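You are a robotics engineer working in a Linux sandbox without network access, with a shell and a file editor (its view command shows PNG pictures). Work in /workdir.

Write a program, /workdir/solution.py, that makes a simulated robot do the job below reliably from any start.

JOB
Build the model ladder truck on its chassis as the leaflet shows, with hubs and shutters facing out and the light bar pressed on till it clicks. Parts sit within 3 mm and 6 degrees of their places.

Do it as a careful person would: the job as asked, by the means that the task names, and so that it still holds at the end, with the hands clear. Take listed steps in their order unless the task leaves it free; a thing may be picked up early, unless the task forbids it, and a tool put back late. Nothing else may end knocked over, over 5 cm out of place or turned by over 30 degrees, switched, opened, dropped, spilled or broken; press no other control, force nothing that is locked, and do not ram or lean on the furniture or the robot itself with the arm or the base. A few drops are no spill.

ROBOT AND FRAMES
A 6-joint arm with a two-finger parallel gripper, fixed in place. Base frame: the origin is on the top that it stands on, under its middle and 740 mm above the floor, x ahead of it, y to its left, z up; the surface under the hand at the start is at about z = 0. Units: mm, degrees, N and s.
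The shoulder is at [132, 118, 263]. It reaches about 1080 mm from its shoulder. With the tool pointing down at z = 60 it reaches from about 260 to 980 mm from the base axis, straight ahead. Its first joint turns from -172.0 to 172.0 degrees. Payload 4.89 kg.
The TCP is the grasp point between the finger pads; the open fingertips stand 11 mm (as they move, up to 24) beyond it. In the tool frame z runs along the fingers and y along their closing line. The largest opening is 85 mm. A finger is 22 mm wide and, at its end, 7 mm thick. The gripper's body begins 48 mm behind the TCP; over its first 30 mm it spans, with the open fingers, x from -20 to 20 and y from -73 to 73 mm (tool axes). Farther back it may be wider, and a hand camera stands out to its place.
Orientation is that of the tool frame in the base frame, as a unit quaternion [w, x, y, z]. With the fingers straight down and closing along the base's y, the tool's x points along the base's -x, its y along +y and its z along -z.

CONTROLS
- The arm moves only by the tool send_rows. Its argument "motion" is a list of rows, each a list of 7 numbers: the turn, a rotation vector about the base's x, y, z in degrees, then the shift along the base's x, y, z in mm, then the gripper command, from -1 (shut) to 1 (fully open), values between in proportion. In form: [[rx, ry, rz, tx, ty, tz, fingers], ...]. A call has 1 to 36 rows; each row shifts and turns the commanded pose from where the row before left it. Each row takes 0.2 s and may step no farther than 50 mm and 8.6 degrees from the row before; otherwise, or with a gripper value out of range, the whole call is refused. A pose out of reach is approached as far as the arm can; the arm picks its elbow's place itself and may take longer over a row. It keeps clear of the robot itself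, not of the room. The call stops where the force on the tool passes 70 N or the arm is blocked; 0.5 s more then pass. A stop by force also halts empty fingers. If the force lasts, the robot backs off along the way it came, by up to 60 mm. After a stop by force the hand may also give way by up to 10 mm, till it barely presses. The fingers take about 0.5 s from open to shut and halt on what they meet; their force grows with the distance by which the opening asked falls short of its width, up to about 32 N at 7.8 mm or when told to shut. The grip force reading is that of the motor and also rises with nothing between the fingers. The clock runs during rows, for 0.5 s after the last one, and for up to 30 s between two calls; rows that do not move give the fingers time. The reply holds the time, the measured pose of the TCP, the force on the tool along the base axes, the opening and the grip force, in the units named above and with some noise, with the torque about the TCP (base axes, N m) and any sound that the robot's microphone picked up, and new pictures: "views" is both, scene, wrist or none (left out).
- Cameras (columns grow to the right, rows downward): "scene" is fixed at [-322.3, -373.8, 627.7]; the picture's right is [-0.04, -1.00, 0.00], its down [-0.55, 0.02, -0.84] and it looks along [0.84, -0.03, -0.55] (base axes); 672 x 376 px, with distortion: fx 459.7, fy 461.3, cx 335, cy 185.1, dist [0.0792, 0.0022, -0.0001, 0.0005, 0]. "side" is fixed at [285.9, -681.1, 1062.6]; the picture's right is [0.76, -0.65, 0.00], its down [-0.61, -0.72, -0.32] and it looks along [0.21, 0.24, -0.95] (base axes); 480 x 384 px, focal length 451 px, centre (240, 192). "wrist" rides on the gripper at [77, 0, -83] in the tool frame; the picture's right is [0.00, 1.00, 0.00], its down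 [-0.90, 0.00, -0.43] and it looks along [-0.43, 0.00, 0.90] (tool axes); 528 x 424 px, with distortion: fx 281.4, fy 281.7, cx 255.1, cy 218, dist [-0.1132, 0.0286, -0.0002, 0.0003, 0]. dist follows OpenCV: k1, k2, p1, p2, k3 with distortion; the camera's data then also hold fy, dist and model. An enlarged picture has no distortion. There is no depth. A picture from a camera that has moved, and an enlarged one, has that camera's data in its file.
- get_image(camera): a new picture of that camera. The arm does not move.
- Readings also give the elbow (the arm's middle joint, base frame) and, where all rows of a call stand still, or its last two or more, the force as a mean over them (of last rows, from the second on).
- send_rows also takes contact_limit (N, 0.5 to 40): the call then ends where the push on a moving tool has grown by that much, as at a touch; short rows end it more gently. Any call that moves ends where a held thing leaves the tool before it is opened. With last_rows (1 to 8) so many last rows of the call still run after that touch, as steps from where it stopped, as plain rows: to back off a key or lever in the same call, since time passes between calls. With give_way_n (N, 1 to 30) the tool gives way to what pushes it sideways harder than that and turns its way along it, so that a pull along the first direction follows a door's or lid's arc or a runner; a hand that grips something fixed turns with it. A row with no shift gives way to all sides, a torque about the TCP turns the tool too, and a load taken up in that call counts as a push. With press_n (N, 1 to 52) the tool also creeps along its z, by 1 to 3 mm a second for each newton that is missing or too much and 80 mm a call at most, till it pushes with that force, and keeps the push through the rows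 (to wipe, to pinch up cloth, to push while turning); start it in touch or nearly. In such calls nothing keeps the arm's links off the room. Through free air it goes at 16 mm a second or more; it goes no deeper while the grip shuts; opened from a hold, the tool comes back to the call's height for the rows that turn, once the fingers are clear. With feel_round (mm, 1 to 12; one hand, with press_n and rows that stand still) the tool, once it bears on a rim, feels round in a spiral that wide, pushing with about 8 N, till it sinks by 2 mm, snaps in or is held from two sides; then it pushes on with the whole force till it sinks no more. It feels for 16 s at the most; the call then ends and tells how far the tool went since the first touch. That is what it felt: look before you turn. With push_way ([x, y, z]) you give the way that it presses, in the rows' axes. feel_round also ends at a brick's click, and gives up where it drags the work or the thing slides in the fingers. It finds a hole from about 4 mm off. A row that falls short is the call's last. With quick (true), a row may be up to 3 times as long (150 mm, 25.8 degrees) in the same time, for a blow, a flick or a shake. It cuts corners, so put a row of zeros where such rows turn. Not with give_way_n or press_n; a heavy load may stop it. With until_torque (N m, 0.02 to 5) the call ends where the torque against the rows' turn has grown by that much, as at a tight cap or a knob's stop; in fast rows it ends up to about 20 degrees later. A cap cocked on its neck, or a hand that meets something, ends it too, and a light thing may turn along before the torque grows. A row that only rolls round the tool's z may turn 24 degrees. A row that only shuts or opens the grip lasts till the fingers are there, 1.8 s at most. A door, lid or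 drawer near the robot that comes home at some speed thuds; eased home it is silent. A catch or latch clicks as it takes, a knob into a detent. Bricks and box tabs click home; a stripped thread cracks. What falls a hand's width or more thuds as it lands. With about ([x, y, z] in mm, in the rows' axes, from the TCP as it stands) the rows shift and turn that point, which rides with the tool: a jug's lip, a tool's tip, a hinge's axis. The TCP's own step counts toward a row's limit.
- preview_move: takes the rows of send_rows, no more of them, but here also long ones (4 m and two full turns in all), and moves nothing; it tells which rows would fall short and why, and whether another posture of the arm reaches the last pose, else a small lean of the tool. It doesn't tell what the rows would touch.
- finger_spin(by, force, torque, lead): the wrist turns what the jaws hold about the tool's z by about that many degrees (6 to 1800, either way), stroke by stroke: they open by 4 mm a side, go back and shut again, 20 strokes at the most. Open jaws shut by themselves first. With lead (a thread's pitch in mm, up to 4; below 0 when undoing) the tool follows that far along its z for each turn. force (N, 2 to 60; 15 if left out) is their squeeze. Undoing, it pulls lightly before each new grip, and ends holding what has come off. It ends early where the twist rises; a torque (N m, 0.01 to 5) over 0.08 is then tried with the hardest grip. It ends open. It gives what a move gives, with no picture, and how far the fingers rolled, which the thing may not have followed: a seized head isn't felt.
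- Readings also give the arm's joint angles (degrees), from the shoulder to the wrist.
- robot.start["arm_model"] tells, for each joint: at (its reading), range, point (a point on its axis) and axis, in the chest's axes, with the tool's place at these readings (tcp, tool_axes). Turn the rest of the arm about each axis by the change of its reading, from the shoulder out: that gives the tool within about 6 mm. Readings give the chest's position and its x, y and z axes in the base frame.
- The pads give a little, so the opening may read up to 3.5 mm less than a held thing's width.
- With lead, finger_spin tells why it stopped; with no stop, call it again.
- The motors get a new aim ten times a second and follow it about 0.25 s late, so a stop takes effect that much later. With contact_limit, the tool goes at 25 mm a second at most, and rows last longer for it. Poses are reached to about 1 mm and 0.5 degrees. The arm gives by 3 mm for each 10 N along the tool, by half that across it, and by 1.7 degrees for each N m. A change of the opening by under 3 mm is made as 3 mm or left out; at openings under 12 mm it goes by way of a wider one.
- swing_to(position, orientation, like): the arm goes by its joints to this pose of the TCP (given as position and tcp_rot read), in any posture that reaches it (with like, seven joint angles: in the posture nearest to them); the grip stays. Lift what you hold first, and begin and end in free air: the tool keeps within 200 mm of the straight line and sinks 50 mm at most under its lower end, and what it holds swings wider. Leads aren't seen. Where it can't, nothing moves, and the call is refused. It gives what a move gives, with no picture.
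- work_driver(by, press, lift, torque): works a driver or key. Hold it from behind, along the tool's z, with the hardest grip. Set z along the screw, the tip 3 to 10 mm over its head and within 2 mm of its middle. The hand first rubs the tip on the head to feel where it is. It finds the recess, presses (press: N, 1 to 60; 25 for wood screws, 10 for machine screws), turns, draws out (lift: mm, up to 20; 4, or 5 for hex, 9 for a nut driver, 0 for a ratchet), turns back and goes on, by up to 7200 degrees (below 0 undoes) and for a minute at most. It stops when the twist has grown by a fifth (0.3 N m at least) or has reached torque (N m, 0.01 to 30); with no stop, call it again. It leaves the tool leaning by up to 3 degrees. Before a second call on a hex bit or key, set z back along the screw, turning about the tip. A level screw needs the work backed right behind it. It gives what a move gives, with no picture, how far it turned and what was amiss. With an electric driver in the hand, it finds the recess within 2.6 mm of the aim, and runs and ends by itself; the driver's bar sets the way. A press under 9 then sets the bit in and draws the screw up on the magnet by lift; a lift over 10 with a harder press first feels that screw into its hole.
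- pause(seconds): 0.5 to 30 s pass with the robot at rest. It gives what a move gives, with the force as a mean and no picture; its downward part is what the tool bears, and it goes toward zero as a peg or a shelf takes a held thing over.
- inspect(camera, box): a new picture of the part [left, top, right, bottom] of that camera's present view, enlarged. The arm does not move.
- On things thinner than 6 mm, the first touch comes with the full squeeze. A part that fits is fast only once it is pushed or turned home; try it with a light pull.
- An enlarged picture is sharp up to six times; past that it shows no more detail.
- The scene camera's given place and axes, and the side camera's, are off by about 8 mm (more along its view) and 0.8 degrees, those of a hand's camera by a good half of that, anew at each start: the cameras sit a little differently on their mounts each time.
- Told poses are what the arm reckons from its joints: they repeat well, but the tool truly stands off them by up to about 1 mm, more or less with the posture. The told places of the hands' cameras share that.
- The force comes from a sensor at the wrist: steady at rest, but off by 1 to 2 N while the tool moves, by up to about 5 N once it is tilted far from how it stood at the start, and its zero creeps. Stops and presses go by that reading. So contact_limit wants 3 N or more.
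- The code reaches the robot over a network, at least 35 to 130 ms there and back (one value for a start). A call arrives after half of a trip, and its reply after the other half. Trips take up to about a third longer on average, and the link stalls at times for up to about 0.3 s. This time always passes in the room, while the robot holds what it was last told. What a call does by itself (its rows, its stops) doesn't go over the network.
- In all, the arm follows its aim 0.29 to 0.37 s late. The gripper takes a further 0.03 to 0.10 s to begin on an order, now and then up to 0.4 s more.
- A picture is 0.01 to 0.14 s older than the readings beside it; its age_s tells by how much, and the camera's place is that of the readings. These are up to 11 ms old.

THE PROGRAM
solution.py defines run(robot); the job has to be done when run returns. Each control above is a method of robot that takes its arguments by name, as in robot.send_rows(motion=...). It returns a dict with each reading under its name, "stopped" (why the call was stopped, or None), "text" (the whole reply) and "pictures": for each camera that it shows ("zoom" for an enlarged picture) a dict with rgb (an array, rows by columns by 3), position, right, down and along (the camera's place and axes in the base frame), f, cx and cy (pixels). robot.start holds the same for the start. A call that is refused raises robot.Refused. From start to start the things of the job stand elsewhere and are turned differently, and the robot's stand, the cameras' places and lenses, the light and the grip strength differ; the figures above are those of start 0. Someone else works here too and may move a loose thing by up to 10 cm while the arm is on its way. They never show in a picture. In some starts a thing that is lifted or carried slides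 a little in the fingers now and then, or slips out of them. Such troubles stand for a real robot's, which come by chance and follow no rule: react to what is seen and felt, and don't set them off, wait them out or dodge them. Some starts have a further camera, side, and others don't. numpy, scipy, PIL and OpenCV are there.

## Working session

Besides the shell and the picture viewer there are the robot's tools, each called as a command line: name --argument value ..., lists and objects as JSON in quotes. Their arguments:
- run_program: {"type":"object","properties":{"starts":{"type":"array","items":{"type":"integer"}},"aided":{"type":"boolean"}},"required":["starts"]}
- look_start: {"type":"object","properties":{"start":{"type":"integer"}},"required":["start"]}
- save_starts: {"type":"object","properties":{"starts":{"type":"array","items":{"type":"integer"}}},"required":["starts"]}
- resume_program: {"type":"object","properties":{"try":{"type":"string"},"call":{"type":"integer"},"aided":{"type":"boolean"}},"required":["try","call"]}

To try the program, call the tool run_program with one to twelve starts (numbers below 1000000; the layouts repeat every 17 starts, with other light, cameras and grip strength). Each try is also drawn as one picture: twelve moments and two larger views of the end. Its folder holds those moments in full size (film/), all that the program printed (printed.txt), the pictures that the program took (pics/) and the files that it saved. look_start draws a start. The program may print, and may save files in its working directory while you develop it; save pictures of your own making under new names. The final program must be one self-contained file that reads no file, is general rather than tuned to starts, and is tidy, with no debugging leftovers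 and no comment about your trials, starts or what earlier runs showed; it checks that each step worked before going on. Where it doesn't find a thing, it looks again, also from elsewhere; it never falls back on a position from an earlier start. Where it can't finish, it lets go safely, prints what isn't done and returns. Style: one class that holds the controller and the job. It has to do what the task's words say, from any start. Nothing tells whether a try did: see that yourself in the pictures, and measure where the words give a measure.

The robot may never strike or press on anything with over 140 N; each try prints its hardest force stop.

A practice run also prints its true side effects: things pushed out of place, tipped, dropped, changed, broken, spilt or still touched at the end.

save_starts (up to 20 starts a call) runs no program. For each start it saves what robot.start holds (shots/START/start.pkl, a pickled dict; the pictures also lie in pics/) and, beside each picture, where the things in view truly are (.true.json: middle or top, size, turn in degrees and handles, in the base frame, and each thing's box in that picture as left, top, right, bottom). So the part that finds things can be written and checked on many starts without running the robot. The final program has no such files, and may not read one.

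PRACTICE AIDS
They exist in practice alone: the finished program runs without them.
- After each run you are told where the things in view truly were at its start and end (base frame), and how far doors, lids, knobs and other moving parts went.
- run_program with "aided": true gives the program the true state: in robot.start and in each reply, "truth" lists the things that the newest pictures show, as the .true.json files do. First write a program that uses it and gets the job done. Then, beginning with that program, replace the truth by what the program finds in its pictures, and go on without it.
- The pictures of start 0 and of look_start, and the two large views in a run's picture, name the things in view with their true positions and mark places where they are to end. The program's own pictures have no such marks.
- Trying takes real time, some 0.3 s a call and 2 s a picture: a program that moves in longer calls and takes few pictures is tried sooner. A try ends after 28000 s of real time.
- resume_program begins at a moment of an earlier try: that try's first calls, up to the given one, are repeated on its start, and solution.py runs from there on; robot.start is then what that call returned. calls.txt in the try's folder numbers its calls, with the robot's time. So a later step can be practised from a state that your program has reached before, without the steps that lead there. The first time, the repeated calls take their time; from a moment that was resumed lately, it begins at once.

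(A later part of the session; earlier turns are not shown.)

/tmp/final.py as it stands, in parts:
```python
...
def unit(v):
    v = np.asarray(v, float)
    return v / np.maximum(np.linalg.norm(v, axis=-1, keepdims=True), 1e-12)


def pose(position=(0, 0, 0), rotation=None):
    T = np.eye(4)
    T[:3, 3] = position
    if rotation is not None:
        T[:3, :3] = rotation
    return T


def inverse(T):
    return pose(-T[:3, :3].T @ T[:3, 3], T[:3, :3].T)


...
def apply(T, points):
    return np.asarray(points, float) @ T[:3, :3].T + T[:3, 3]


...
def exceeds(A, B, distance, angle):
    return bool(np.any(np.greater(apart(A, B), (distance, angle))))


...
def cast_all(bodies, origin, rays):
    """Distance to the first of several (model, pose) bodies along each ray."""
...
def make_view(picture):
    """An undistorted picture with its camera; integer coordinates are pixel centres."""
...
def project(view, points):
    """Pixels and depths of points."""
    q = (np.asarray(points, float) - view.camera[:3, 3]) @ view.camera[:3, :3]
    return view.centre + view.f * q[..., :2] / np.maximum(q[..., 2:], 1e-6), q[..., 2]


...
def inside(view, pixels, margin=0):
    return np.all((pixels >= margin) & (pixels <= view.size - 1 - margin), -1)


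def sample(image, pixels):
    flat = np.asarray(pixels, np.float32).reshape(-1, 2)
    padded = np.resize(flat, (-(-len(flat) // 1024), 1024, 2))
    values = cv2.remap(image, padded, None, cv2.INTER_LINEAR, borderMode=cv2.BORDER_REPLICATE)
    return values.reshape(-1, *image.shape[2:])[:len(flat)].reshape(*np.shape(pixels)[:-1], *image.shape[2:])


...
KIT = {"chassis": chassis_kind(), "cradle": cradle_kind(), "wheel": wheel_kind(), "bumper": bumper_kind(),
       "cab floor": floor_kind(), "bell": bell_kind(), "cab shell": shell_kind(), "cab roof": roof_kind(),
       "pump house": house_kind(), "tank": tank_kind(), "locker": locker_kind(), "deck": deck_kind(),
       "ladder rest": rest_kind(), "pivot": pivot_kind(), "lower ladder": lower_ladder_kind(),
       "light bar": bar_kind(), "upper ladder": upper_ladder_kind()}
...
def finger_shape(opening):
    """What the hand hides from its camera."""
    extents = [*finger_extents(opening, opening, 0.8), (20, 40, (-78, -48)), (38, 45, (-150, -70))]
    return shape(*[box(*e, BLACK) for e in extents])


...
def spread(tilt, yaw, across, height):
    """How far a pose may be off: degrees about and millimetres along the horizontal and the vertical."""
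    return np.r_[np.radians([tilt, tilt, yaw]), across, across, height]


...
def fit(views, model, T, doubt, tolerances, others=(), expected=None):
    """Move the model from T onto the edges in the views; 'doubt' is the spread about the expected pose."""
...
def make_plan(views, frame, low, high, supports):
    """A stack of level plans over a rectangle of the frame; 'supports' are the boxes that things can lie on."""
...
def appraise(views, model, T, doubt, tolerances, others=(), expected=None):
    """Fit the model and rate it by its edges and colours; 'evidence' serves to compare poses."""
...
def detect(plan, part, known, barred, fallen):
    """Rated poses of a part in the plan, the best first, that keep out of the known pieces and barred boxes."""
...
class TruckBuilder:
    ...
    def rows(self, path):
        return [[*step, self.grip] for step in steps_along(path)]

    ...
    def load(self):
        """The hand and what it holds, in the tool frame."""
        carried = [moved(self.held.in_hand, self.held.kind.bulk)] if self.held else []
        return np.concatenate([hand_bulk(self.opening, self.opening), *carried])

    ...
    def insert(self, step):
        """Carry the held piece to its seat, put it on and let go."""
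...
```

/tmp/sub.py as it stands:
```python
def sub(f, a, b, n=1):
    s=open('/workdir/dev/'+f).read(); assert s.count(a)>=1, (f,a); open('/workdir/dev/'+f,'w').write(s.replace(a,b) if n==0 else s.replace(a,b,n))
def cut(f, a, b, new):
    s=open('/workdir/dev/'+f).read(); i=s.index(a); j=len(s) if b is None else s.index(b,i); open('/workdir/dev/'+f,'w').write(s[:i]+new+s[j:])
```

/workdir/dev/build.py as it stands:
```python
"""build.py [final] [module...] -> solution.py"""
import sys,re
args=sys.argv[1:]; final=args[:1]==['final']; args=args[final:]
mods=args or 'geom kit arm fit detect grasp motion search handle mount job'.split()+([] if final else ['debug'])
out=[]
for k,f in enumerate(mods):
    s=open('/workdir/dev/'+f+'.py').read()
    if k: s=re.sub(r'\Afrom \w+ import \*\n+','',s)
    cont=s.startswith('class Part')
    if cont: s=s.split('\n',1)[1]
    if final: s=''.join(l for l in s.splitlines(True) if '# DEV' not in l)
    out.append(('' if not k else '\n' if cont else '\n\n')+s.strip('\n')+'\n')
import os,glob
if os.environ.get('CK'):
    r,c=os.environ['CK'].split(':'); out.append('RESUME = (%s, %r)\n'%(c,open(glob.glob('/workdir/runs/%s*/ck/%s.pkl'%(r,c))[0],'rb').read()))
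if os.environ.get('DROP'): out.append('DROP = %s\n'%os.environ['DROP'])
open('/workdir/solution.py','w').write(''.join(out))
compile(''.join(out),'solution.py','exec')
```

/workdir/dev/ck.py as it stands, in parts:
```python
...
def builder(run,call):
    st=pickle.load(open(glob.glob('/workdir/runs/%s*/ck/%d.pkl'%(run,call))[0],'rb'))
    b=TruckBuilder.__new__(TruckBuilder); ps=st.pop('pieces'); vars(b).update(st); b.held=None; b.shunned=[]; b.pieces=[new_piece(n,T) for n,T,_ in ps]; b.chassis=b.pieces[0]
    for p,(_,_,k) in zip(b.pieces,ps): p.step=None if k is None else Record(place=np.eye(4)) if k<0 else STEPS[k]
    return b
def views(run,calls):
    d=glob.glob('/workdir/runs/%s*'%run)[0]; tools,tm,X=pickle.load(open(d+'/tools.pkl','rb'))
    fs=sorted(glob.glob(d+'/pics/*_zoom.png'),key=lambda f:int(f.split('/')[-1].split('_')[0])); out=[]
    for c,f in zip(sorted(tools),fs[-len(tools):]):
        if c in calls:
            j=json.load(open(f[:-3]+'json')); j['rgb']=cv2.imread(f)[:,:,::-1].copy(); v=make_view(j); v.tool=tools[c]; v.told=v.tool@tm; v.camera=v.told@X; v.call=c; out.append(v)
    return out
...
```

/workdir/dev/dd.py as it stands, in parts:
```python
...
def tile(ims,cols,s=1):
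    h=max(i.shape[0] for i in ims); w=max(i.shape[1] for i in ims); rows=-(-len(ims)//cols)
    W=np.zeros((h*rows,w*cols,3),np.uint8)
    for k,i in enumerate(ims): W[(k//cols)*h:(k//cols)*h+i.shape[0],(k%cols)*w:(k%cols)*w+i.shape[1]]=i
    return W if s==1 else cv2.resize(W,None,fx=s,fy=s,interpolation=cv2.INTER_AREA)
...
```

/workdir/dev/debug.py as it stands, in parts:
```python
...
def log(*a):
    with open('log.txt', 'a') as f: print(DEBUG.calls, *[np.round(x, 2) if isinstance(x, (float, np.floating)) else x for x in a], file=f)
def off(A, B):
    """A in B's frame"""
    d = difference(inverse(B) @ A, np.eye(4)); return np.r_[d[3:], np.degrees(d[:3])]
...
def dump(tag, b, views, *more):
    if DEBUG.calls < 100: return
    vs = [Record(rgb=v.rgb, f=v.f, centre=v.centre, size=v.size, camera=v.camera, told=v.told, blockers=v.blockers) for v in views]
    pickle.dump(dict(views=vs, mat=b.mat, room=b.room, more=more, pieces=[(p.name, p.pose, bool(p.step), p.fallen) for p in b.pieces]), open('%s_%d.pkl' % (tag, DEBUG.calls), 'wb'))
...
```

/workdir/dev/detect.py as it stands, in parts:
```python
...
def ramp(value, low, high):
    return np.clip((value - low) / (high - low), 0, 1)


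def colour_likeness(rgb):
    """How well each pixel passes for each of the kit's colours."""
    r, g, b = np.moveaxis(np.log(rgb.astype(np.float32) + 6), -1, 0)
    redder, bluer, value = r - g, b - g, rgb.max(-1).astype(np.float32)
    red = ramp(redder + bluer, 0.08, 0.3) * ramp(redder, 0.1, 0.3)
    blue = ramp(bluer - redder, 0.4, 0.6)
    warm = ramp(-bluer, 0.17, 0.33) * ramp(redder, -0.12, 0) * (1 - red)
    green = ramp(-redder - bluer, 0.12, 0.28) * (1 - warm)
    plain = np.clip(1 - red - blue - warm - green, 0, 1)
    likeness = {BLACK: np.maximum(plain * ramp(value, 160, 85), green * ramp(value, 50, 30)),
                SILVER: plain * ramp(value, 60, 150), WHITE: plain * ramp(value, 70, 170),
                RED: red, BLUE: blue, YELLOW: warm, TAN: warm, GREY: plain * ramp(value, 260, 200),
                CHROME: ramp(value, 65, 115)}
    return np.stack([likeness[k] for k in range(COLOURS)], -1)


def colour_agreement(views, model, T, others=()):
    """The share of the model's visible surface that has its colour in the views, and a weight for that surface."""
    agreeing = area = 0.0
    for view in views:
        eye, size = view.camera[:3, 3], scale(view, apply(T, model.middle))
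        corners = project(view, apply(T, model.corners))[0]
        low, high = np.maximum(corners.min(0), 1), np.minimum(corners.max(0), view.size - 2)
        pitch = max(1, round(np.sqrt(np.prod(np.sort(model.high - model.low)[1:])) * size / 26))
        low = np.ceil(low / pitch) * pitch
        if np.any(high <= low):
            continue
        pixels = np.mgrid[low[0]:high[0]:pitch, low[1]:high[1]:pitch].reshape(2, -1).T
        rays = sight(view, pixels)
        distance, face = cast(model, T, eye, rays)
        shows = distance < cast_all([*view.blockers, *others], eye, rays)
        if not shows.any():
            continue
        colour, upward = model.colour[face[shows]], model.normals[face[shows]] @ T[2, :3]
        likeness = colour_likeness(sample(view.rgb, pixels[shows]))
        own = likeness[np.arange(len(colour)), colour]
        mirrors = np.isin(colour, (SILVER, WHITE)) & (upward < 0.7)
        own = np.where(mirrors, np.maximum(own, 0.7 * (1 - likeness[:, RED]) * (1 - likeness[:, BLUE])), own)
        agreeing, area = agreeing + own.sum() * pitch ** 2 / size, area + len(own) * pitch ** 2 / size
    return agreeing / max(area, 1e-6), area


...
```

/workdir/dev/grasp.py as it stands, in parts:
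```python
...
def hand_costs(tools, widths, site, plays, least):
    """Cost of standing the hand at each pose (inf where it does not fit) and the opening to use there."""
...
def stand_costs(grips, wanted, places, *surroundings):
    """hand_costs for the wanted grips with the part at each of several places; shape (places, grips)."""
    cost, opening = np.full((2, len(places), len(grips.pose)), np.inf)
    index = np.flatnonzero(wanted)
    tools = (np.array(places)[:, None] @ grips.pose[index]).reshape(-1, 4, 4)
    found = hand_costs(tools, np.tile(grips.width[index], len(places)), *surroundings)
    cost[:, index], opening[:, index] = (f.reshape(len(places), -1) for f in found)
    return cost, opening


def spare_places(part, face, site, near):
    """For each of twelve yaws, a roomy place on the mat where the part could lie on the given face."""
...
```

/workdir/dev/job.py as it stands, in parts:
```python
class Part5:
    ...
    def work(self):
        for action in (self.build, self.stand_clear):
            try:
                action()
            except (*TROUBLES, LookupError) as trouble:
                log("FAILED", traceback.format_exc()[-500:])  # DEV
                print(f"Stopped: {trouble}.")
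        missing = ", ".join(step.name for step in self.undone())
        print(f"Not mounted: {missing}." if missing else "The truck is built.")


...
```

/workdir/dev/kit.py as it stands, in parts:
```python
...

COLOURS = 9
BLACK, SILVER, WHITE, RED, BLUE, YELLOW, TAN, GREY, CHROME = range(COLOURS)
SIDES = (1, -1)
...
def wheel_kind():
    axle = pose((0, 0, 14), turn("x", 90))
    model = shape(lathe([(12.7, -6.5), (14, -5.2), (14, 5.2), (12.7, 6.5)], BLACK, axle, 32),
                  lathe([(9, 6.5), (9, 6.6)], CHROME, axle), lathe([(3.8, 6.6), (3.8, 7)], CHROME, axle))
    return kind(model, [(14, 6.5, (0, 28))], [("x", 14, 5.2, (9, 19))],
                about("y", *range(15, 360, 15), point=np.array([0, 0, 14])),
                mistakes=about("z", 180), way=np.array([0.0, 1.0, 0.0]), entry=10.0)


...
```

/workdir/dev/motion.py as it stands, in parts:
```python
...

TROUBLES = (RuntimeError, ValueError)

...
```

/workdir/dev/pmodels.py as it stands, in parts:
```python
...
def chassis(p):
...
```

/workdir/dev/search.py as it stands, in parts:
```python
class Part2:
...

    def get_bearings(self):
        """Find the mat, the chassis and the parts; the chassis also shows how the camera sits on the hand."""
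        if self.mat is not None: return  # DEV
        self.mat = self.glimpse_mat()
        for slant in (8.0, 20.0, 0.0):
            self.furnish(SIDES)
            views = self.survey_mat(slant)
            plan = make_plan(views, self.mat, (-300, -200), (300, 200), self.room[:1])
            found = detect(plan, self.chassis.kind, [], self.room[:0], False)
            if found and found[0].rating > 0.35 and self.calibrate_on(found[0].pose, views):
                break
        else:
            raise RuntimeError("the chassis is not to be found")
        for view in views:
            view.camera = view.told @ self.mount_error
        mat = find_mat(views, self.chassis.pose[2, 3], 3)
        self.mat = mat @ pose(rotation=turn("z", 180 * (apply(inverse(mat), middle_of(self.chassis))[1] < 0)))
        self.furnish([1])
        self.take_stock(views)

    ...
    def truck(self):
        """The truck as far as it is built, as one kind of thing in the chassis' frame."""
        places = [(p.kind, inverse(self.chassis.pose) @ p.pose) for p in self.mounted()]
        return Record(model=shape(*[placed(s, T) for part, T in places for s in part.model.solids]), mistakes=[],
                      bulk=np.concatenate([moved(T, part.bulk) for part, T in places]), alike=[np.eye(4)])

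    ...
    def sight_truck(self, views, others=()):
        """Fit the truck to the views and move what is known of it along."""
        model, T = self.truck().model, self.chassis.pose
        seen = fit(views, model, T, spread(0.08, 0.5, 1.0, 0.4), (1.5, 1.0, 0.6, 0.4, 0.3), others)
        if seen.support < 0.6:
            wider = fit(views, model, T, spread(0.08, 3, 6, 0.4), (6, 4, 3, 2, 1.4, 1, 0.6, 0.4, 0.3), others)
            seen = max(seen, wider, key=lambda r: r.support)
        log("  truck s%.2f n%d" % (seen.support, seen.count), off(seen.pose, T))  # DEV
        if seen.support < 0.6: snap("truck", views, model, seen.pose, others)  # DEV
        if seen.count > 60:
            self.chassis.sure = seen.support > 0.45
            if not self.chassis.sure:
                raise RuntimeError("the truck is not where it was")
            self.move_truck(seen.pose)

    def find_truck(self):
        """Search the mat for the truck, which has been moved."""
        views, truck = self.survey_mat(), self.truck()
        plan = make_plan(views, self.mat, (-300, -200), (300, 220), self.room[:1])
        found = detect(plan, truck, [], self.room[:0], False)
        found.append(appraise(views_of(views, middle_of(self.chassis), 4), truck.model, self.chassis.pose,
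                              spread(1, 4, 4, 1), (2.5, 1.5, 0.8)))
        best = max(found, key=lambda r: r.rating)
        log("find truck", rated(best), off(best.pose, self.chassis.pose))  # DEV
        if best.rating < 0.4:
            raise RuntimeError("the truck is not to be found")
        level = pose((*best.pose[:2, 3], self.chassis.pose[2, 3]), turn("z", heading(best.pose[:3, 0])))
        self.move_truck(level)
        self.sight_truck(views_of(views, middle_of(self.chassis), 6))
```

```bash
cd /workdir && cat > dev/t_hub.py <<'E'
"""hub versus tyre brightness in the saved wheel views"""
import sys,re,os; sys.path.insert(0,'/workdir/dev')
from ck import *
cases=[]
for d in sorted(glob.glob('/workdir/runs/02[5-8]_*')+glob.glob('/workdir/runs/032_*')):
    run=os.path.basename(d)
    if not os.path.exists(d+'/tools.pkl') or not os.path.exists(d+'/log.txt'): continue
    L=open(d+'/log.txt').read().splitlines(); cks=[int(l.split()[0]) for l in L if '=====' in l]
    if len(cks)<5: continue
    tools=pickle.load(open(d+'/tools.pkl','rb'))[0]; calls=sorted(tools)
    for k in range(4):
        c=cks[k+1]; b=builder(run+'/..//'+run,c) if 0 else None
        st=pickle.load(open(d+'/ck/%d.pkl'%c,'rb')); T=[p[1] for p in st['pieces'] if p[2]==k and p[0]=='wheel'][0]
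        oth=[(n,P) for n,P,s in st['pieces'] if P is not None and P is not T]
        cs=[x for x in calls if x<=c][-2:]
        cases.append((run,'check%d'%k,cs,T,oth))
        st=pickle.load(open(d+'/ck/%d.pkl'%cks[k],'rb'))
        ex=[int(l.split()[0]) for l in L if 'examine wheel' in l and cks[k]<int(l.split()[0])<cks[k]+16]
        if not ex: continue
        cs=[x for x in calls if cks[k]<x<=ex[-1]]
        st2=pickle.load(open(d+'/ck/%d.pkl'%c,'rb'))
        i=[j for j,p in enumerate(st2['pieces']) if p[2]==k and p[0]=='wheel'][0]
        T=st['pieces'][i][1]
        if T is not None: cases.append((run,'exam%d'%k,cs,T,[(n,P) for n,P,s in st['pieces'] if P is not None and P is not T]))
out=[]
for run in sorted({c[0] for c in cases}):
    mine=[c for c in cases if c[0]==run]
    d='/workdir/runs/'+run; tools,tm,X=pickle.load(open(d+'/tools.pkl','rb'))
    fs=sorted(glob.glob(d+'/pics/*_zoom.png'),key=lambda f:int(f.split('/')[-1].split('_')[0]))
    byc=dict(zip(sorted(tools),fs[-len(tools):]))
    if len(fs)<len(tools): continue
    for _,tag,cs,T,oth in mine: out.append((run,tag,[(byc[c],tools[c],tm,X) for c in cs],T,oth))
pickle.dump(out,open('/tmp/hub_cases.pkl','wb')); print(len(out))
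E
python dev/t_hub.py; cat > dev/t_hub2.py <<'E'
import sys; sys.path.insert(0,'/workdir/dev')
from ck import *
def mk(f,tool,tm,X):
    j=json.load(open(f[:-3]+'json')); j['rgb']=cv2.imread(f)[:,:,::-1].copy(); v=make_view(j); v.tool=tool; v.told=tool@tm; v.camera=v.told@X; v.blockers=[(finger_shape(42),tool)]; return v
if __name__=='__main__':
  a=np.radians(np.arange(0,360,15)); rows=[]
  for run,tag,vs,T,oth in pickle.load(open('/tmp/hub_cases.pkl','rb')):
    vs=[mk(*v) for v in vs]; oth=[(KIT[n].model,P) for n,P in oth]; m=KIT['wheel'].model
    T=appraise(vs,m,T,spread(2,3,2,2),(2,1,.5),oth).pose
    for v in vs:
        eye=v.camera[:3,3]; q=apply(inverse(T),eye)-[0,0,14]; side=np.sign(q[1]); c=abs(unit(q)[1])
        if c<0.2: continue
        vals=[]
        for rs in ((4.5,6,7.5),(10.5,11.7)):
            P=apply(T,np.array([(r*np.cos(t),side*6.7,14+r*np.sin(t)) for r in rs for t in a]))
            dist=np.linalg.norm(P-eye,axis=1); ok=(cast_all([*oth,*v.blockers],eye,unit(P-eye))>dist)&inside(v,project(v,P)[0],2)
            vals.append(np.median(sample(v.rgb,project(v,P)[0][ok]).max(-1)) if ok.sum()>8 else np.nan)
        rows.append((run,tag,side,c,*vals))
  pickle.dump(rows,open('/tmp/hub_rows.pkl','wb'))
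  R=np.array([r[2:] for r in rows]); R=R[np.isfinite(R).all(1)]
  import PIL.Image as I, PIL.ImageDraw as D
  im=I.new('RGB',(800,500),'white'); d=D.Draw(im)
  for s,c,h,t in R: x,y=20+h*3,480-t*6; d.ellipse([x-2,y-2,x+2,y+2],fill=(('red' if c>0.4 else 'orange') if s<0 else ('blue' if c>0.4 else 'cyan')))
  for k in range(0,255,25): d.text((20+3*k,485),str(k),fill='black')
  for k in range(0,80,10): d.text((2,480-6*k),str(k),fill='black')
  im.save('/tmp/m.png')
E
time python dev/t_hub2.py
```

```text
248
real	0m12.184s
user	0m11.850s
sys	0m0.173s
```

View /tmp/m.png

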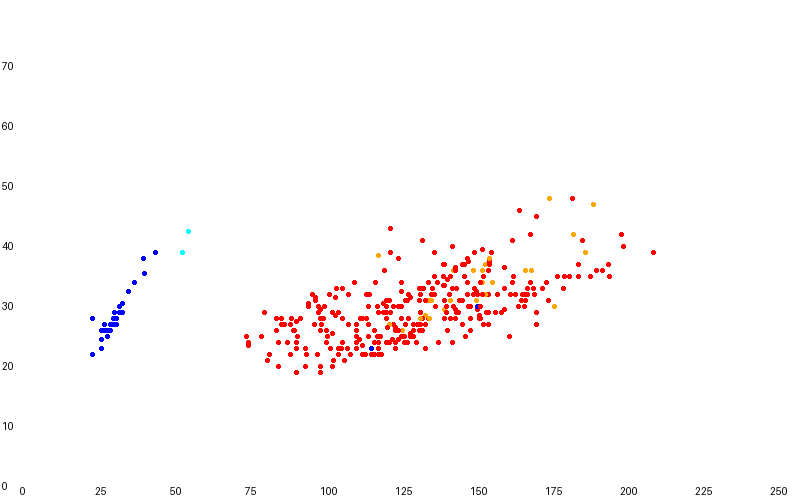

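```bash
cd /workdir && grep -n "CHROME" dev/*.py | grep -v "^dev/t_\|^dev/x_" ; cat dev/sub.py; python - <<'E'
import sys; sys.path.insert(0,'/workdir/dev')
from sub import *
sub('kit.py','''COLOURS = 9
BLACK, SILVER, WHITE, RED, BLUE, YELLOW, TAN, GREY, CHROME = range(COLOURS)''','''COLOURS = 10
BLACK, SILVER, WHITE, RED, BLUE, YELLOW, TAN, GREY, CHROME, RUBBER = range(COLOURS)''')
sub('kit.py','(12.7, 6.5)], BLACK, axle, 32)','(12.7, 6.5)], RUBBER, axle, 32)')
sub('detect.py','''    likeness = {BLACK: np.maximum(plain * ramp(value, 160, 85), green * ramp(value, 50, 30)),
                SILVER''','''    black = np.maximum(plain * ramp(value, 160, 85), green * ramp(value, 50, 30))
    likeness = {BLACK: black, RUBBER: black * ramp(value, 130, 70),
                SILVER''')
sub('detect.py','''        likeness = colour_likeness(sample(view.rgb, pixels[shows]))
''','''        rgb = sample(view.rgb, pixels[shows])
        likeness, value = colour_likeness(rgb), rgb.max(1)
        if RUBBER in colour:
            # A hub mirrors whatever is round it, but it is always far brighter than its tyre.
            likeness[:, CHROME] = ramp(value / (np.median(value[colour == RUBBER]) + 1), 1.5, 2.2)
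            likeness[:, RUBBER] = likeness[:, BLACK] * (1 - likeness[:, CHROME])
''')
E
cat > dev/t_hub3.py <<'E'
import sys; sys.path.insert(0,'/workdir/dev')
from t_hub2 import *
res={}
for run,tag,vs,T,oth in pickle.load(open('/tmp/hub_cases.pkl','rb')):
    vs=[mk(*v) for v in vs]; oth=[(KIT[n].model,P) for n,P in oth]; part=KIT['wheel']; d,t=spread(2,2,2,2),(2.5,1.5,.8,.5,.3)
    a=appraise(vs,part.model,T,d,t,oth); b=appraise(vs,part.model,a.pose@part.mistakes[0],d,t,oth)
    res.setdefault(tag[:-1],[]).append((a.evidence-b.evidence,a.rating,b.rating,a.colour))
for k,v in res.items():
    v=np.array(v); print(k,len(v),'leads',np.sort(v[:,0]).round()[:14],np.median(v[:,0]).round(),'rating',np.percentile(np.maximum(v[:,1],v[:,2]),[0,5,50]).round(2),'colour',np.percentile(v[:,3],[0,5,50]).round(2))
E
echo old; python dev/t_hub3.py; python dev/build.py; echo new; python dev/t_hub3.py
```

```text
dev/detect.py:26:                CHROME: ramp(value, 65, 115)}
dev/kit.py:8:BLACK, SILVER, WHITE, RED, BLUE, YELLOW, TAN, GREY, CHROME = range(COLOURS)
dev/kit.py:73:                  lathe([(9, 6.5), (9, 6.6)], CHROME, axle), lathe([(3.8, 6.6), (3.8, 7)], CHROME, axle))
def sub(f, a, b, n=1):
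    s=open('/workdir/dev/'+f).read(); assert s.count(a)>=1, (f,a); open('/workdir/dev/'+f,'w').write(s.replace(a,b) if n==0 else s.replace(a,b,n))
def cut(f, a, b, new):
    s=open('/workdir/dev/'+f).read(); i=s.index(a); j=len(s) if b is None else s.index(b,i); open('/workdir/dev/'+f,'w').write(s[:i]+new+s[j:])
old
check 124 leads [-10.  -8.  -4.  -3.  -1.   0.   1.   1.   2.   5.   5.   7.   7.   8.] 39.0 rating [0.53 0.6  0.66] colour [0.81 0.86 0.95]
exam 124 leads [-97. -78.   4.  37.  46.  49.  50.  52.  52.  58.  59.  59.  59.  60.] 89.0 rating [0.55 0.61 0.64] colour [0.73 0.88 0.92]
new
check 124 leads [24. 27. 28. 28. 29. 29. 29. 29. 29. 30. 30. 30. 30. 30.] 50.0 rating [0.51 0.58 0.65] colour [0.85 0.87 0.93]
exam 124 leads [-101.  -72.    1.   23.   52.   54.   55.   58.   61.   62.   62.   63.   64.   65.] 95.0 rating [0.57 0.6  0.64] colour [0.72 0.87 0.91]
```

```bash
cd /workdir && sed -i 's/CHROME: ramp(value, 65, 115)/CHROME: ramp(value, 55, 100)/' dev/detect.py && cat > dev/t_moved.py <<'E'
import sys,re,os; sys.path.insert(0,'/workdir/dev')
from ck import *
def rivals(vs,model,T,oth=()):
    t=time.time()
    seen=fit(vs,model,T,spread(0.08,0.5,1.0,0.4),(1.5,1.0,0.6,0.4,0.3),oth)
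    rs=[fit(vs,model,T@pose((x,0,0)),spread(0.08,3,6,0.4),(6,4,2.5,1.5,0.8,0.5,0.3),oth) for x in range(-100,101,10)]
    ev=lambda r:r.count*(r.support-0.4)
    a=max(rs,key=lambda r:r.support); b=max(rs,key=ev); far=[r for r in rs if exceeds(r.pose,seen.pose,8,5)]; c=max(far,key=ev)
    f=lambda r:'s%.2f n%d ev%.0f at %s'%(r.support,r.count,ev(r),off(r.pose,T)[[0,1,5]].round())
    print('   ',f(seen),'| sup',f(a),'| ev',f(b),'| far',f(c),'%.0fs'%(time.time()-t),flush=True)
def go(run,ck,groups):
    b=builder(run,ck); model=b.truck().model
    for g in groups:
        vs=views(run,g)
        for v in vs: v.blockers=[(finger_shape(30),v.tool)]
        print(run,g,end=''); rivals(vs,model,b.chassis.pose)
go('032_start211',87,[[108],[108,113],[119],[204],[204,209]])
for run in ['026_start4','026_start8','028_start110','032_start207','031_start117']:
    L=open('runs/%s/log.txt'%run).read().splitlines(); cks=[int(l.split()[0]) for l in L if '=====' in l]
    for l in L:
        m=re.search(r'^(\d+) +truck s([\d.]+) n(\d+)',l)
        if m and float(m[2])<0.635: c=int(m[1]); print(l[:30],end=' '); go(run,max(k for k in cks if k<c),[[c]])
E
python dev/build.py; python dev/t_moved.py
```

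```text
032_start211 [108]    s0.28 n602 ev-72 at [-1. -1. -0.] | sup s0.63 n549 ev128 at [30. -5. -0.] | ev s0.63 n549 ev128 at [30. -5. -0.] | far s0.63 n549 ev128 at [30. -5. -0.] 1s
032_start211 [108, 113]    s0.28 n1049 ev-124 at [-1. -1. -0.] | sup s0.66 n1003 ev257 at [30. -5. -0.] | ev s0.66 n1003 ev257 at [30. -5. -0.] | far s0.66 n1003 ev257 at [30. -5. -0.] 2s
032_start211 [119]    s0.29 n512 ev-57 at [ 0. -1.  0.] | sup s0.67 n506 ev138 at [30. -5. -0.] | ev s0.67 n509 ev139 at [30. -5. -0.] | far s0.67 n509 ev139 at [30. -5. -0.] 1s
032_start211 [204]    s0.55 n556 ev83 at [ 0. -4.  0.] | sup s0.79 n468 ev183 at [30. -5. -0.] | ev s0.79 n471 ev183 at [30. -5. -0.] | far s0.79 n471 ev183 at [30. -5. -0.] 1s
032_start211 [204, 209]    s0.48 n1354 ev114 at [ 3. -4.  0.] | sup s0.73 n1172 ev389 at [30. -4.  0.] | ev s0.73 n1173 ev389 at [30. -4.  0.] | far s0.73 n1173 ev389 at [30. -4.  0.] 2s
816   truck s0.57 n2565 [ 0.62 026_start4 [816]    s0.59 n1285 ev239 at [ 1. -1.  0.] | sup s0.59 n1286 ev244 at [ 1. -1.  0.] | ev s0.59 n1286 ev244 at [ 1. -1.  0.] | far s0.37 n1242 ev-41 at [19. -2. -0.] 5s
853   truck s0.61 n2468 [-0.4  026_start4 [853]    s0.54 n1946 ev273 at [-1.  1. -0.] | sup s0.54 n1943 ev267 at [-1.  1. -0.] | ev s0.54 n1965 ev269 at [-1.  1. -0.] | far s0.35 n1850 ev-90 at [-15.   1.  -0.] 5s
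865   truck s0.60 n7821 [-0.67 026_start4 [865]    s0.62 n2167 ev466 at [-1.  0. -0.] | sup s0.62 n2161 ev481 at [-1.  0. -0.] | ev s0.62 n2163 ev481 at [-1.  0. -0.] | far s0.41 n1821 ev25 at [30.  0. -0.] 7s
854   truck s0.62 n654 [-0.13  026_start8 [854]    s0.34 n708 ev-39 at [-1. -0. -0.] | sup s0.41 n874 ev6 at [-114.    0.   -0.] | ev s0.41 n874 ev6 at [-114.    0.   -0.] | far s0.41 n874 ev6 at [-114.    0.   -0.] 3s
1025   truck s0.58 n2700 [ 0.1 026_start8 [1025]    s0.59 n1355 ev256 at [ 0. -0.  0.] | sup s0.58 n1366 ev250 at [ 0. -0.  0.] | ev s0.58 n1366 ev250 at [ 0. -0.  0.] | far s0.32 n748 ev-63 at [ 69. -24. -13.] 5s
1074   truck s0.62 n7862 [-0.0 026_start8 [1074]    s0.63 n2157 ev492 at [-0.  0.  0.] | sup s0.63 n2166 ev491 at [-0.  0.  0.] | ev s0.63 n2166 ev491 at [-0.  0.  0.] | far s0.37 n1837 ev-50 at [30.  0.  0.] 6s
193   truck s0.58 n507 [ 0.16  028_start110 [193]    s0.56 n555 ev90 at [ 0. -1. -0.] | sup s0.33 n587 ev-41 at [ 0.  4. -0.] | ev s0.31 n276 ev-26 at [93.  4. -0.] | far s0.31 n276 ev-26 at [93.  4. -0.] 1s
198   truck s0.61 n934 [-0.02  028_start110 [198]    s0.61 n455 ev96 at [ 0. -1.  0.] | sup s0.61 n452 ev94 at [ 0. -1.  0.] | ev s0.61 n452 ev94 at [ 0. -1.  0.] | far s0.58 n462 ev84 at [-105.   -1.   -0.] 1s
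829   truck s0.61 n2726 [-0.06 028_start110 [829]    s0.61 n1402 ev300 at [ 0. -0. -0.] | sup s0.61 n1416 ev302 at [ 0. -0. -0.] | ev s0.61 n1416 ev302 at [ 0. -0. -0.] | far s0.38 n1271 ev-24 at [18. -2. -1.] 5s
489   truck s0.62 n2242 [-1.01 032_start207 [489]    s0.46 n1523 ev85 at [-1. -0. -0.] | sup s0.46 n1535 ev87 at [-1. -0. -0.] | ev s0.46 n1535 ev87 at [-1. -0. -0.] | far s0.29 n1024 ev-108 at [-94.   0.  -0.] 3s
527   truck s0.63 n1836 [-0.56 032_start207 [527]    s0.55 n1228 ev184 at [ 0. -0. -1.] | sup s0.56 n1229 ev191 at [ 0. -1. -1.] | ev s0.56 n1229 ev191 at [ 0. -1. -1.] | far s0.28 n668 ev-81 at [-93.   1.  -0.] 3s
882   truck s0.58 n3620 [ 0.12 032_start207 [882]    s0.56 n2197 ev357 at [ 1. -0. -0.] | sup s0.56 n2200 ev362 at [ 1. -0. -0.] | ev s0.56 n2200 ev362 at [ 1. -0. -0.] | far s0.40 n2217 ev5 at [-37.  -0.   0.] 6s
933   truck s0.61 n7617 [ 1.31 032_start207 [933]    s0.60 n1852 ev374 at [ 1. -0.  0.] | sup s0.60 n1847 ev375 at [ 1. -0.  0.] | ev s0.60 n1852 ev375 at [ 1. -0.  0.] | far s0.44 n1685 ev61 at [20. -0.  0.] 6s
943   truck s0.63 n3035 [-1.28 032_start207 [943]    s0.64 n1844 ev447 at [ 1. -1. -0.] | sup s0.65 n1850 ev455 at [ 1. -1. -0.] | ev s0.65 n1850 ev455 at [ 1. -1. -0.] | far s0.43 n1731 ev49 at [-16.  -0.  -0.] 6s
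1236   truck s0.62 n1101 [ 0.4 031_start117 [1236]    s0.60 n1131 ev228 at [ 0. -1. -0.] | sup s0.61 n1133 ev233 at [ 0. -1. -0.] | ev s0.61 n1133 ev233 at [ 0. -1. -0.] | far s0.42 n1203 ev26 at [-9. -0. -0.] 4s
1241   truck s0.58 n2171 [ 0.2 031_start117 [1241]    s0.53 n1106 ev145 at [ 1. -0. -1.] | sup s0.54 n1097 ev149 at [ 1. -1. -1.] | ev s0.53 n1119 ev151 at [ 1. -0. -1.] | far s0.41 n1187 ev17 at [-12.  -0.  -1.] 4s
1302   truck s0.58 n2738 [ 0.1 031_start117 [1302]    s0.61 n1314 ev279 at [ 0.  0. -1.] | sup s0.62 n1304 ev286 at [ 0.  0. -1.] | ev s0.62 n1304 ev286 at [ 0.  0. -1.] | far s0.41 n1214 ev7 at [18. -1. -1.] 5s
1351   truck s0.61 n7879 [-0.7 031_start117 [1351]    s0.61 n2161 ev452 at [-1. -1. -0.] | sup s0.61 n2170 ev454 at [-1. -1. -0.] | ev s0.61 n2170 ev454 at [-1. -1. -0.] | far s0.40 n1830 ev6 at [30. -1. -0.] 6s
```

```bash
cd /workdir && python - <<'E'
import sys; sys.path.insert(0,'/workdir/dev')
from sub import *
cut('search.py','''        if seen.support < 0.6:
            wider''','''        log("  truck s%.2f''','''        if seen.support < 0.66:
            # The long edges fit even when the truck has been moved along its length.
            rivals = [fit(views, model, T @ pose((x, 0, 0)), spread(0.08, 3, 6, 0.4), (6, 4, 2.5, 1.5, 0.8, 0.5, 0.3),
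                          others) for x in range(-100, 101, 10)]
            rivals = [r for r in rivals if r.support > seen.support + 0.04]
            seen = max(seen, *rivals, seen, key=lambda r: r.count * (r.support - 0.4))
''')
sub('search.py','seen = max(seen, *rivals, seen, key=lambda r: r.count * (r.support - 0.4))','seen = max([seen, *rivals], key=lambda r: r.count * (r.support - 0.4))')
sub('search.py','self.chassis.sure = seen.support > 0.45\n','self.chassis.sure = seen.support > 0.45 and not exceeds(seen.pose, T, 12, 6)\n')
E
cat dev/geom.py | sed -n 150,353p; cat dev/arm.py | sed -n 90,164p
```

```text
                  edges=[(apply(T, a), apply(T, b), left, right) for a, b, left, right in body.edges],
                  colour=body.colour, bevel=body.bevel)


def shape(*solids):
    """Join solids into one model that can be projected and hit by rays."""
    first = np.cumsum([0] + [len(s.offsets) for s in solids])
    edges = [(a, b, fa + k, fb + k, s.bevel) for s, k in zip(solids, first) for a, b, fa, fb in s.edges]
    start, end, left, right, bevel = (np.array(column) for column in zip(*edges))
    normals = np.vstack([s.normals for s in solids])
    corners = np.vstack([s.corners for s in solids])
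    low, high = corners.min(0), corners.max(0)
    return Record(solids=solids, first=first, normals=normals, corners=corners,
                  offsets=np.concatenate([s.offsets for s in solids]),
                  colour=np.repeat([s.colour for s in solids], np.diff(first)),
                  start=start, end=end, left=left, right=right, bevel=bevel,
                  sharp=np.sum(normals[left] * normals[right], 1) < 0.88,
                  low=low, high=high, middle=(low + high) / 2, radius=np.linalg.norm(high - low) / 2,
                  centres=np.array([(s.corners.min(0) + s.corners.max(0)) / 2 for s in solids]),
                  radii=np.array([np.linalg.norm(np.ptp(s.corners, axis=0)) / 2 for s in solids]))


def wireframe(model, spacing=2.0):
    """Points along all the edges of a model."""
    counts = 2 + (np.linalg.norm(model.end - model.start, axis=1) / spacing).astype(int)
    return np.vstack([np.linspace(a, b, n) for a, b, n in zip(model.start, model.end, counts)])


def filling(model, spacing=3.0):
    """Points along the edges of a model and throughout its solids."""
    axes = [np.linspace(a + 0.05, b - 0.05, 2 + int((b - a) / spacing)) for a, b in zip(model.low, model.high)]
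    grid = np.stack(np.meshgrid(*axes), -1).reshape(-1, 3)
    within = np.any([np.all(grid @ s.normals.T <= s.offsets + 0.35, 1) for s in model.solids], 0)
    return np.vstack([wireframe(model, spacing), grid[within]])


def cast(model, T, origin, rays):
    """Distance to the first hit (inf for none) and its face, for unit rays from one origin."""
    origin = (origin - T[:3, 3]) @ T[:3, :3]
    rays = rays @ T[:3, :3]
    distance, face = np.full(len(rays), np.inf), np.full(len(rays), -1)
    towards = model.centres - origin
    near = np.sum(towards ** 2, 1) - (rays @ towards.T) ** 2 < model.radii ** 2
    for k in np.flatnonzero(near.any(0)):
        body, index = model.solids[k], np.flatnonzero(near[:, k])
        slope = rays[index] @ body.normals.T
        slope[np.abs(slope) < 1e-9] = 1e-9
        t = (body.offsets - body.normals @ origin) / slope
        entries = np.where(slope < 0, t, -np.inf)
        which = entries.argmax(1)
        entry = entries[np.arange(len(index)), which]
        hit = (entry < np.where(slope > 0, t, np.inf).min(1)) & (entry > 0) & (entry < distance[index])
        distance[index[hit]] = entry[hit]
        face[index[hit]] = which[hit] + model.first[k]
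    return distance, face


def cast_all(bodies, origin, rays):
    """Distance to the first of several (model, pose) bodies along each ray."""
    distance = np.full(len(rays), np.inf)
    for model, T in bodies:
        towards = apply(T, model.middle) - origin
        near = towards @ towards - (rays @ towards) ** 2 < model.radius ** 2
        if near.any():
            distance[near] = np.minimum(distance[near], cast(model, T, origin, rays[near])[0])
    return distance


# ---------------------------------------------------------------- pictures

def make_view(picture):
    """An undistorted picture with its camera; integer coordinates are pixel centres."""
    rgb, f = picture["rgb"], picture["f"]
    centre = np.array([picture["cx"], picture["cy"]]) - 0.5
    if "dist" in picture:
        lens = np.array([[f, 0, centre[0]], [0, picture.get("fy", f), centre[1]], [0, 0, 1]])
        ideal = np.array([[f, 0, centre[0]], [0, f, centre[1]], [0, 0, 1]])
        maps = cv2.initUndistortRectifyMap(lens, np.array(picture["dist"], float), None, ideal,
                                           rgb.shape[1::-1], cv2.CV_32FC1)
        rgb = cv2.remap(rgb, *maps, cv2.INTER_CUBIC, borderMode=cv2.BORDER_REPLICATE)
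    camera = squared(pose(picture["position"], np.array([picture["right"], picture["down"], picture["along"]]).T))
    tone = cv2.GaussianBlur(np.sqrt(rgb.astype(np.float32) + 8) * 16, (0, 0), 0.8)
    return Record(rgb=rgb, tone=tone, f=f, centre=centre, size=np.array(rgb.shape[1::-1]),
                  told=camera, camera=camera, blockers=[])


def project(view, points):
    """Pixels and depths of points."""
    q = (np.asarray(points, float) - view.camera[:3, 3]) @ view.camera[:3, :3]
    return view.centre + view.f * q[..., :2] / np.maximum(q[..., 2:], 1e-6), q[..., 2]


def sight(view, pixels):
    """Unit rays through pixels."""
    q = (np.asarray(pixels, float) - view.centre) / view.f
    return unit(np.concatenate([q, np.ones_like(q[..., :1])], -1)) @ view.camera[:3, :3].T


def inside(view, pixels, margin=0):
    return np.all((pixels >= margin) & (pixels <= view.size - 1 - margin), -1)


def sample(image, pixels):
    flat = np.asarray(pixels, np.float32).reshape(-1, 2)
    padded = np.resize(flat, (-(-len(flat) // 1024), 1024, 2))
    values = cv2.remap(image, padded, None, cv2.INTER_LINEAR, borderMode=cv2.BORDER_REPLICATE)
    return values.reshape(-1, *image.shape[2:])[:len(flat)].reshape(*np.shape(pixels)[:-1], *image.shape[2:])


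# ---------------------------------------------------------------- fitting models to edges

def edge_points(model, origin, edge, share):
    """Where rounded edges show from the origin, in the model's frame."""
    along = model.end[edge] - model.start[edge]
    points = model.start[edge] + share[:, None] * along
    a, b = model.normals[model.left[edge]], model.normals[model.right[edge]]
    ray = unit(points - origin)
    crease = (np.sum(a * ray, 1) < 0) & (np.sum(b * ray, 1) < 0)
    outward = unit(np.cross(along, ray))
    outward *= np.sign(np.sum(outward * (a + b), 1))[:, None]
    outward[crease] = unit(a + b)[crease]
    axis = (a + b) / (1 + np.sum(a * b, 1))[:, None]
    return points + model.bevel[edge, None] * (outward - axis), unit(along)


def visible_edges(view, model, T, spacing, others=()):
    """Points spread over the edges that the view shows of the model at T."""
    eye = view.camera[:3, 3]
    origin = (eye - T[:3, 3]) @ T[:3, :3]
    facing = model.normals @ origin > model.offsets
    a, b = facing[model.left], facing[model.right]
    edges = np.flatnonzero((a != b) | (a & model.sharp))
    ends = project(view, apply(T, np.stack([model.start[edges], model.end[edges]])))[0]
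    run = np.r_[0, np.cumsum(np.minimum(np.linalg.norm(ends[1] - ends[0], axis=1), 4000))]
    stations = np.arange(spacing / 2, run[-1], spacing)
    slot = np.searchsorted(run, stations) - 1
    edge, share = edges[slot], (stations - run[slot]) / np.diff(run)[slot]
    local, along = edge_points(model, origin, edge, share)
    points = apply(T, local)
    pixels, depth = project(view, points)
    keep = np.flatnonzero(inside(view, pixels, 4) & (depth > 20))
    points, pixels, depth = points[keep], pixels[keep], depth[keep]
    tangent = unit(project(view, points + along[keep] @ T[:3, :3].T * 0.1)[0] - pixels)
    normal = np.c_[-tangent[:, 1], tangent[:, 0]]
    reach = np.linalg.norm(points - eye, axis=1)
    bevel = model.bevel[edge[keep]]
    aside = normal * ((0.12 + 0.45 * bevel) * view.f / depth)[:, None]
    distance, face = cast(model, T, eye, sight(view, np.vstack([pixels - aside, pixels + aside])))
    distance, face = distance.reshape(2, -1), face.reshape(2, -1)
    own = (face == model.left[edge[keep]]) | (face == model.right[edge[keep]])
    covered = (distance < reach - 1.5 - 2 * bevel) & ~own
    level = np.sum(model.normals[face[0]] * model.normals[face[1]], 1) > 0.88
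    step = np.abs(np.minimum(distance[0], 1e6) - np.minimum(distance[1], 1e6)) > 2.0
    colour = np.where(face >= 0, model.colour[face], -1)
    shows = ~covered.any(0) & (face >= 0).any(0) & (~level | step | (colour[0] != colour[1]))
    shows &= own.any(0) | (np.abs(distance - reach) < 1.0).any(0)
    for offset in (-3, 3):
        rays = sight(view, pixels + offset * normal)
        shows &= cast_all(list(view.blockers) + list(others), eye, rays) > reach - 1.0
    return Record(local=local[keep[shows]], normal=normal[shows])


def edge_contrast(view, pixels, normal, reach):
    """Contrast across edges, at steps of one pixel out to either side."""
    steps = np.arange(-reach - 2, reach + 3)
    tangent = np.c_[normal[:, 1], -normal[:, 0]]
    line = pixels[:, None] + steps[:, None] * normal[:, None]
    tone = sum(sample(view.tone, line + k * tangent[:, None]) for k in (-1.5, 0, 1.5)) / 3
    return np.linalg.norm(tone[:, 2:] - tone[:, :-2], axis=2) / 2


def find_edges(view, pixels, normal, reach, count=4):
    """The clearest edges along each normal: their offsets (pixels) and weights."""
    contrast = edge_contrast(view, pixels, normal, reach)
    before, middle, after = contrast[:, :-2], contrast[:, 1:-1], contrast[:, 2:]
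    peaks = np.where((middle >= before) & (middle > after) & (middle > 1.5), middle, 0)
    best = np.argsort(-peaks, 1)[:, :count]
    before, middle, after, height = (np.take_along_axis(c, best, 1) for c in (before, middle, after, peaks))
    offset = best - reach + 0.5 * (after - before) / np.maximum(2 * middle - before - after, 1e-6) * (height > 0)
    return offset, height ** 2 / (height ** 2 + 6.0 ** 2) * (height / np.maximum(height[:, :1], 1e-6)) ** 0.5


def match_edges(view, model, T, reach, spacing, others=()):
    """Pair the model's visible edges with candidates in the picture."""
    match = visible_edges(view, model, T, spacing, others)
    match.view = view
    if len(match.local):
        pixels = project(view, apply(T, match.local))[0]
        offset, match.weight = find_edges(view, pixels, match.normal, reach)
        match.found = np.sum(pixels * match.normal, 1)[:, None] + offset
    return match


def edge_errors(match, points, tolerance):
    """Error (pixels), weight and the error's gradient for each matched point."""
    view = match.view
    pixels, depth = project(view, points)
    error = match.found - np.sum(pixels * match.normal, 1)[:, None]
    weight = match.weight * np.exp(-0.5 * (error / tolerance) ** 2)
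    total = weight.sum(1)
    error = np.sum(weight * error, 1) / np.maximum(total, 1e-12)
    lateral = np.sum((pixels - view.centre) * match.normal, 1)
    gradient = np.c_[view.f * match.normal, -lateral] / depth[:, None] @ view.camera[:3, :3].T
    return error, total / (total + 0.15), gradient
    count = int(np.ceil(6 * length / pitch))
    aside = radius * unit(np.cross(way, [0.3, 0.5, 0.8]))
    path = [nudged(start, np.r_[way * np.radians(twist) * np.sin(0.45 * k),
                                way * length * k / count + turn(way, 60 * k) @ aside]) for k in range(1, count)]
    return path + [shifted(start, way * length)]


def steps_along(path):
    """The turns (degrees) and shifts from each pose of a path to the next."""
    steps = [difference(B, A) for A, B in zip(path, path[1:])]
    return [[*np.degrees(s[:3]).tolist(), *s[3:].tolist()] for s in steps]


def finger_extents(narrow, wide, margin=0.0):
    """The room that the fingers take between two openings."""
    inner, tip = narrow / 2 - margin, tip_reach(narrow) + margin
    return [(half + margin, (k * inner, k * (wide / 2 + thick + margin)), (tip - high, tip - low))
            for k in SIDES for half, thick, low, high in [(11, 7.5, 0, 20), (11, 13, 20, 37), (17, 32, 37, 62)]]


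def hand_bulk(narrow, wide):
    """The fingers, gripper body, camera and wrist, in the tool frame."""
    return blocks(*finger_extents(narrow, wide), (20, 73, (-78, tip_reach(narrow) - 60)), (38, 45, (-150, -70)),
                  ((30, 100), 18, (-115, -76)), ((-58, -30), 20, (-105, -60)), (55, 55, (-300, -150)))


def finger_shape(opening):
    """What the hand hides from its camera."""
    extents = [*finger_extents(opening, opening, 0.8), (20, 40, (-78, -48)), (38, 45, (-150, -70))]
    return shape(*[box(*e, BLACK) for e in extents])


# ---------------------------------------------------------------- clearances

def moved(T, boxes):
    """Boxes carried by a pose, or by each of a stack of poses."""
    result = boxes @ np.swapaxes(T[..., None, :3, :3], -1, -2)
    result[..., 0, :] += T[..., None, :3, 3]
    result[..., 1, :] = boxes[..., 1, :]
    return result


def with_arm(T, boxes):
    """Boxes carried by the tool, together with the arm behind it."""
    return np.concatenate([moved(T, boxes), arm_bulk(T)], -3)


def box_gaps(a, b):
    """Separation of paired boxes, negative where they overlap."""
    R = a[:, 2:] @ np.swapaxes(b[:, 2:], 1, 2)
    t = np.einsum("nij,nj->ni", a[:, 2:], b[:, 0] - a[:, 0])
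    edges = np.cross(np.eye(3)[:, None], np.swapaxes(R, 1, 2)[:, None]).reshape(-1, 9, 3)
    axes = np.concatenate([np.broadcast_to(np.eye(3), R.shape), np.swapaxes(R, 1, 2), edges], 1)
    length = np.linalg.norm(axes, axis=2)
    gap = (np.abs(axes @ t[..., None]) - np.abs(axes) @ a[:, 1, :, None] - np.abs(axes @ R) @ b[:, 1, :, None])[..., 0]
    return np.where(length > 0.05, gap / np.maximum(length, 0.05), -np.inf).max(1)


def clearance(boxes, obstacles, enough=20.0):
    """The least gap, up to 'enough', between each set of boxes in a stack and the obstacles."""
    flat = boxes.reshape(-1, 5, 3)
    least = np.full(len(flat), float(enough))
    radius = np.linalg.norm(flat[:, 1], axis=1)
    for obstacle in obstacles:
        outside = np.maximum(np.abs((flat[:, 0] - obstacle[0]) @ obstacle[2:].T) - obstacle[1], 0)
        near = np.flatnonzero(np.linalg.norm(outside, axis=1) - radius < least)
        if len(near):
            least[near] = np.minimum(least[near], box_gaps(flat[near], np.broadcast_to(obstacle, (len(near), 5, 3))))
    return least.reshape(boxes.shape[:-2]).min(-1)


def raised(T, height):
    result = np.array(T)
    result[..., 2, 3] += height
    return result
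```

```bash
cd /workdir && python - <<'E'
import sys; sys.path.insert(0,'/workdir/dev')
from sub import *
sub('geom.py','tone = cv2.GaussianBlur(np.sqrt(rgb.astype(np.float32) + 8) * 16, (0, 0), 0.8)\n','tone = cv2.GaussianBlur(np.sqrt(rgb.astype(np.float32) + 8) * 1600, (0, 0), 0.8).astype(np.uint16)\n')
sub('geom.py','tone = sum(sample(view.tone, line + k * tangent[:, None]) for k in (-1.5, 0, 1.5)) / 3','tone = sum(sample(view.tone, line + k * tangent[:, None]) / np.float32(300) for k in (-1.5, 0, 1.5))')
cut('grasp.py','''    index = np.flatnonzero(wanted)
    tools = (np''','''    return cost, opening


def spare''','''    for index in np.array_split(np.flatnonzero(wanted), 1 + len(places) * wanted.sum() // 12000):
        tools = (np.array(places)[:, None] @ grips.pose[index]).reshape(-1, 4, 4)
        found = hand_costs(tools, np.tile(grips.width[index], len(places)), *surroundings)
        cost[:, index], opening[:, index] = (f.reshape(len(places), -1) for f in found)
''')
sub('search.py','''            plan = make_plan(views, self.mat, (-300, -200), (300, 200), self.room[:1])
            found = detect(plan, self.chassis.kind, [], self.room[:0], False)
''','''            found = self.seek_on_mat(views, self.chassis.kind)
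''')
sub('search.py','''        plan = make_plan(views, self.mat, (-300, -200), (300, 220), self.room[:1])
        found = detect(plan, truck, [], self.room[:0], False)
''','''        found = self.seek_on_mat(views, truck)
''')
sub('search.py','''    def get_bearings(self):''','''    def seek_on_mat(self, views, part):
        """Rated poses of the chassis, or of the truck, in a survey of the mat."""
        plan = make_plan(views, self.mat, (-300, -200), (300, 220), self.room[:1])
        return detect(plan, part, [], self.room[:0], False)

    def get_bearings(self):''')
E
grep -n "\.tone" dev/*.py | grep -v "^dev/[txm]_"; grep -n "fallen\|\.sure" dev/{search,handle,mount,job,detect}.py | grep "\*" ; python dev/build.py; python dev/t_mem.py
```

```text
dev/geom.py:317:    tone = sum(sample(view.tone, line + k * tangent[:, None]) / np.float32(300) for k in (-1.5, 0, 1.5))
dev/search.py:98:                log("search", piece.name, fallen, np.array([r.rating for r in found[:4]]), *[np.r_[apply(inverse(self.mat), r.pose[:3, 3]), r.pose[2, :3]] for r in found[:1]]) if fallen or DEBUG.calls > 100 else 0  # DEV
dev/search.py:109:            piece.last_seen, piece.fallen, self.held = self.tool[:3, 3] + 20 * self.tool[:3, 2], True, None
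dev/handle.py:86:        piece.pose, piece.fallen, piece.sure = shifted(push.pose, -short * way), True, False
dev/detect.py:240:    promise = np.max([fallen_scores(plan, p, spots, reliefs[1:], 1.5 * step)[0] for p in patterns[:len(part.faces)]], 0)
import                 rss 82 peak 82  t 0
views                  rss 163 peak 163  t 0
chassis                rss 250 peak 250  t 4
calibrate              rss 250 peak 250  t 5
stock                  rss 230 peak 377  t 35
0.0849250141456695
fallen                 rss 230 peak 468  t 58
True
  tumbled wheel        rss 230 peak 230  t 61
plan bell 2070         rss 231 peak 231  t 63
  tumbled bell         rss 231 peak 231  t 66
plan tank 12396        rss 233 peak 233  t 69
plan locker 12006      rss 234 peak 234  t 71
  tumbled locker       rss 234 peak 234  t 79
plan locker 12006      rss 234 peak 234  t 80
  tumbled locker       rss 234 peak 234  t 89
plan upper ladder 12116 rss 235 peak 235  t 93
  tumbled upper ladder rss 235 peak 235  t 95
end                    rss 235 peak 235  t 95
```

```bash
cd /workdir && python - <<'E'
import sys; sys.path.insert(0,'/workdir/dev')
from sub import *
sub('job.py','except (*TROUBLES, LookupError) as trouble:','except Exception as trouble:')
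sub('job.py','''log("FAILED", traceback.format_exc()[-500:])''','''log("FAILED", traceback.format_exc()[-900:])''')
sub('motion.py','TROUBLES = (RuntimeError, ValueError)','TROUBLES = (RuntimeError, ValueError, IndexError, cv2.error)')
E
python dev/build.py && python dev/lint.py
```

```text
2319 lines; unused ['__init__']
classes ['TruckBuilder']
undefined set()
fields never read set()
```

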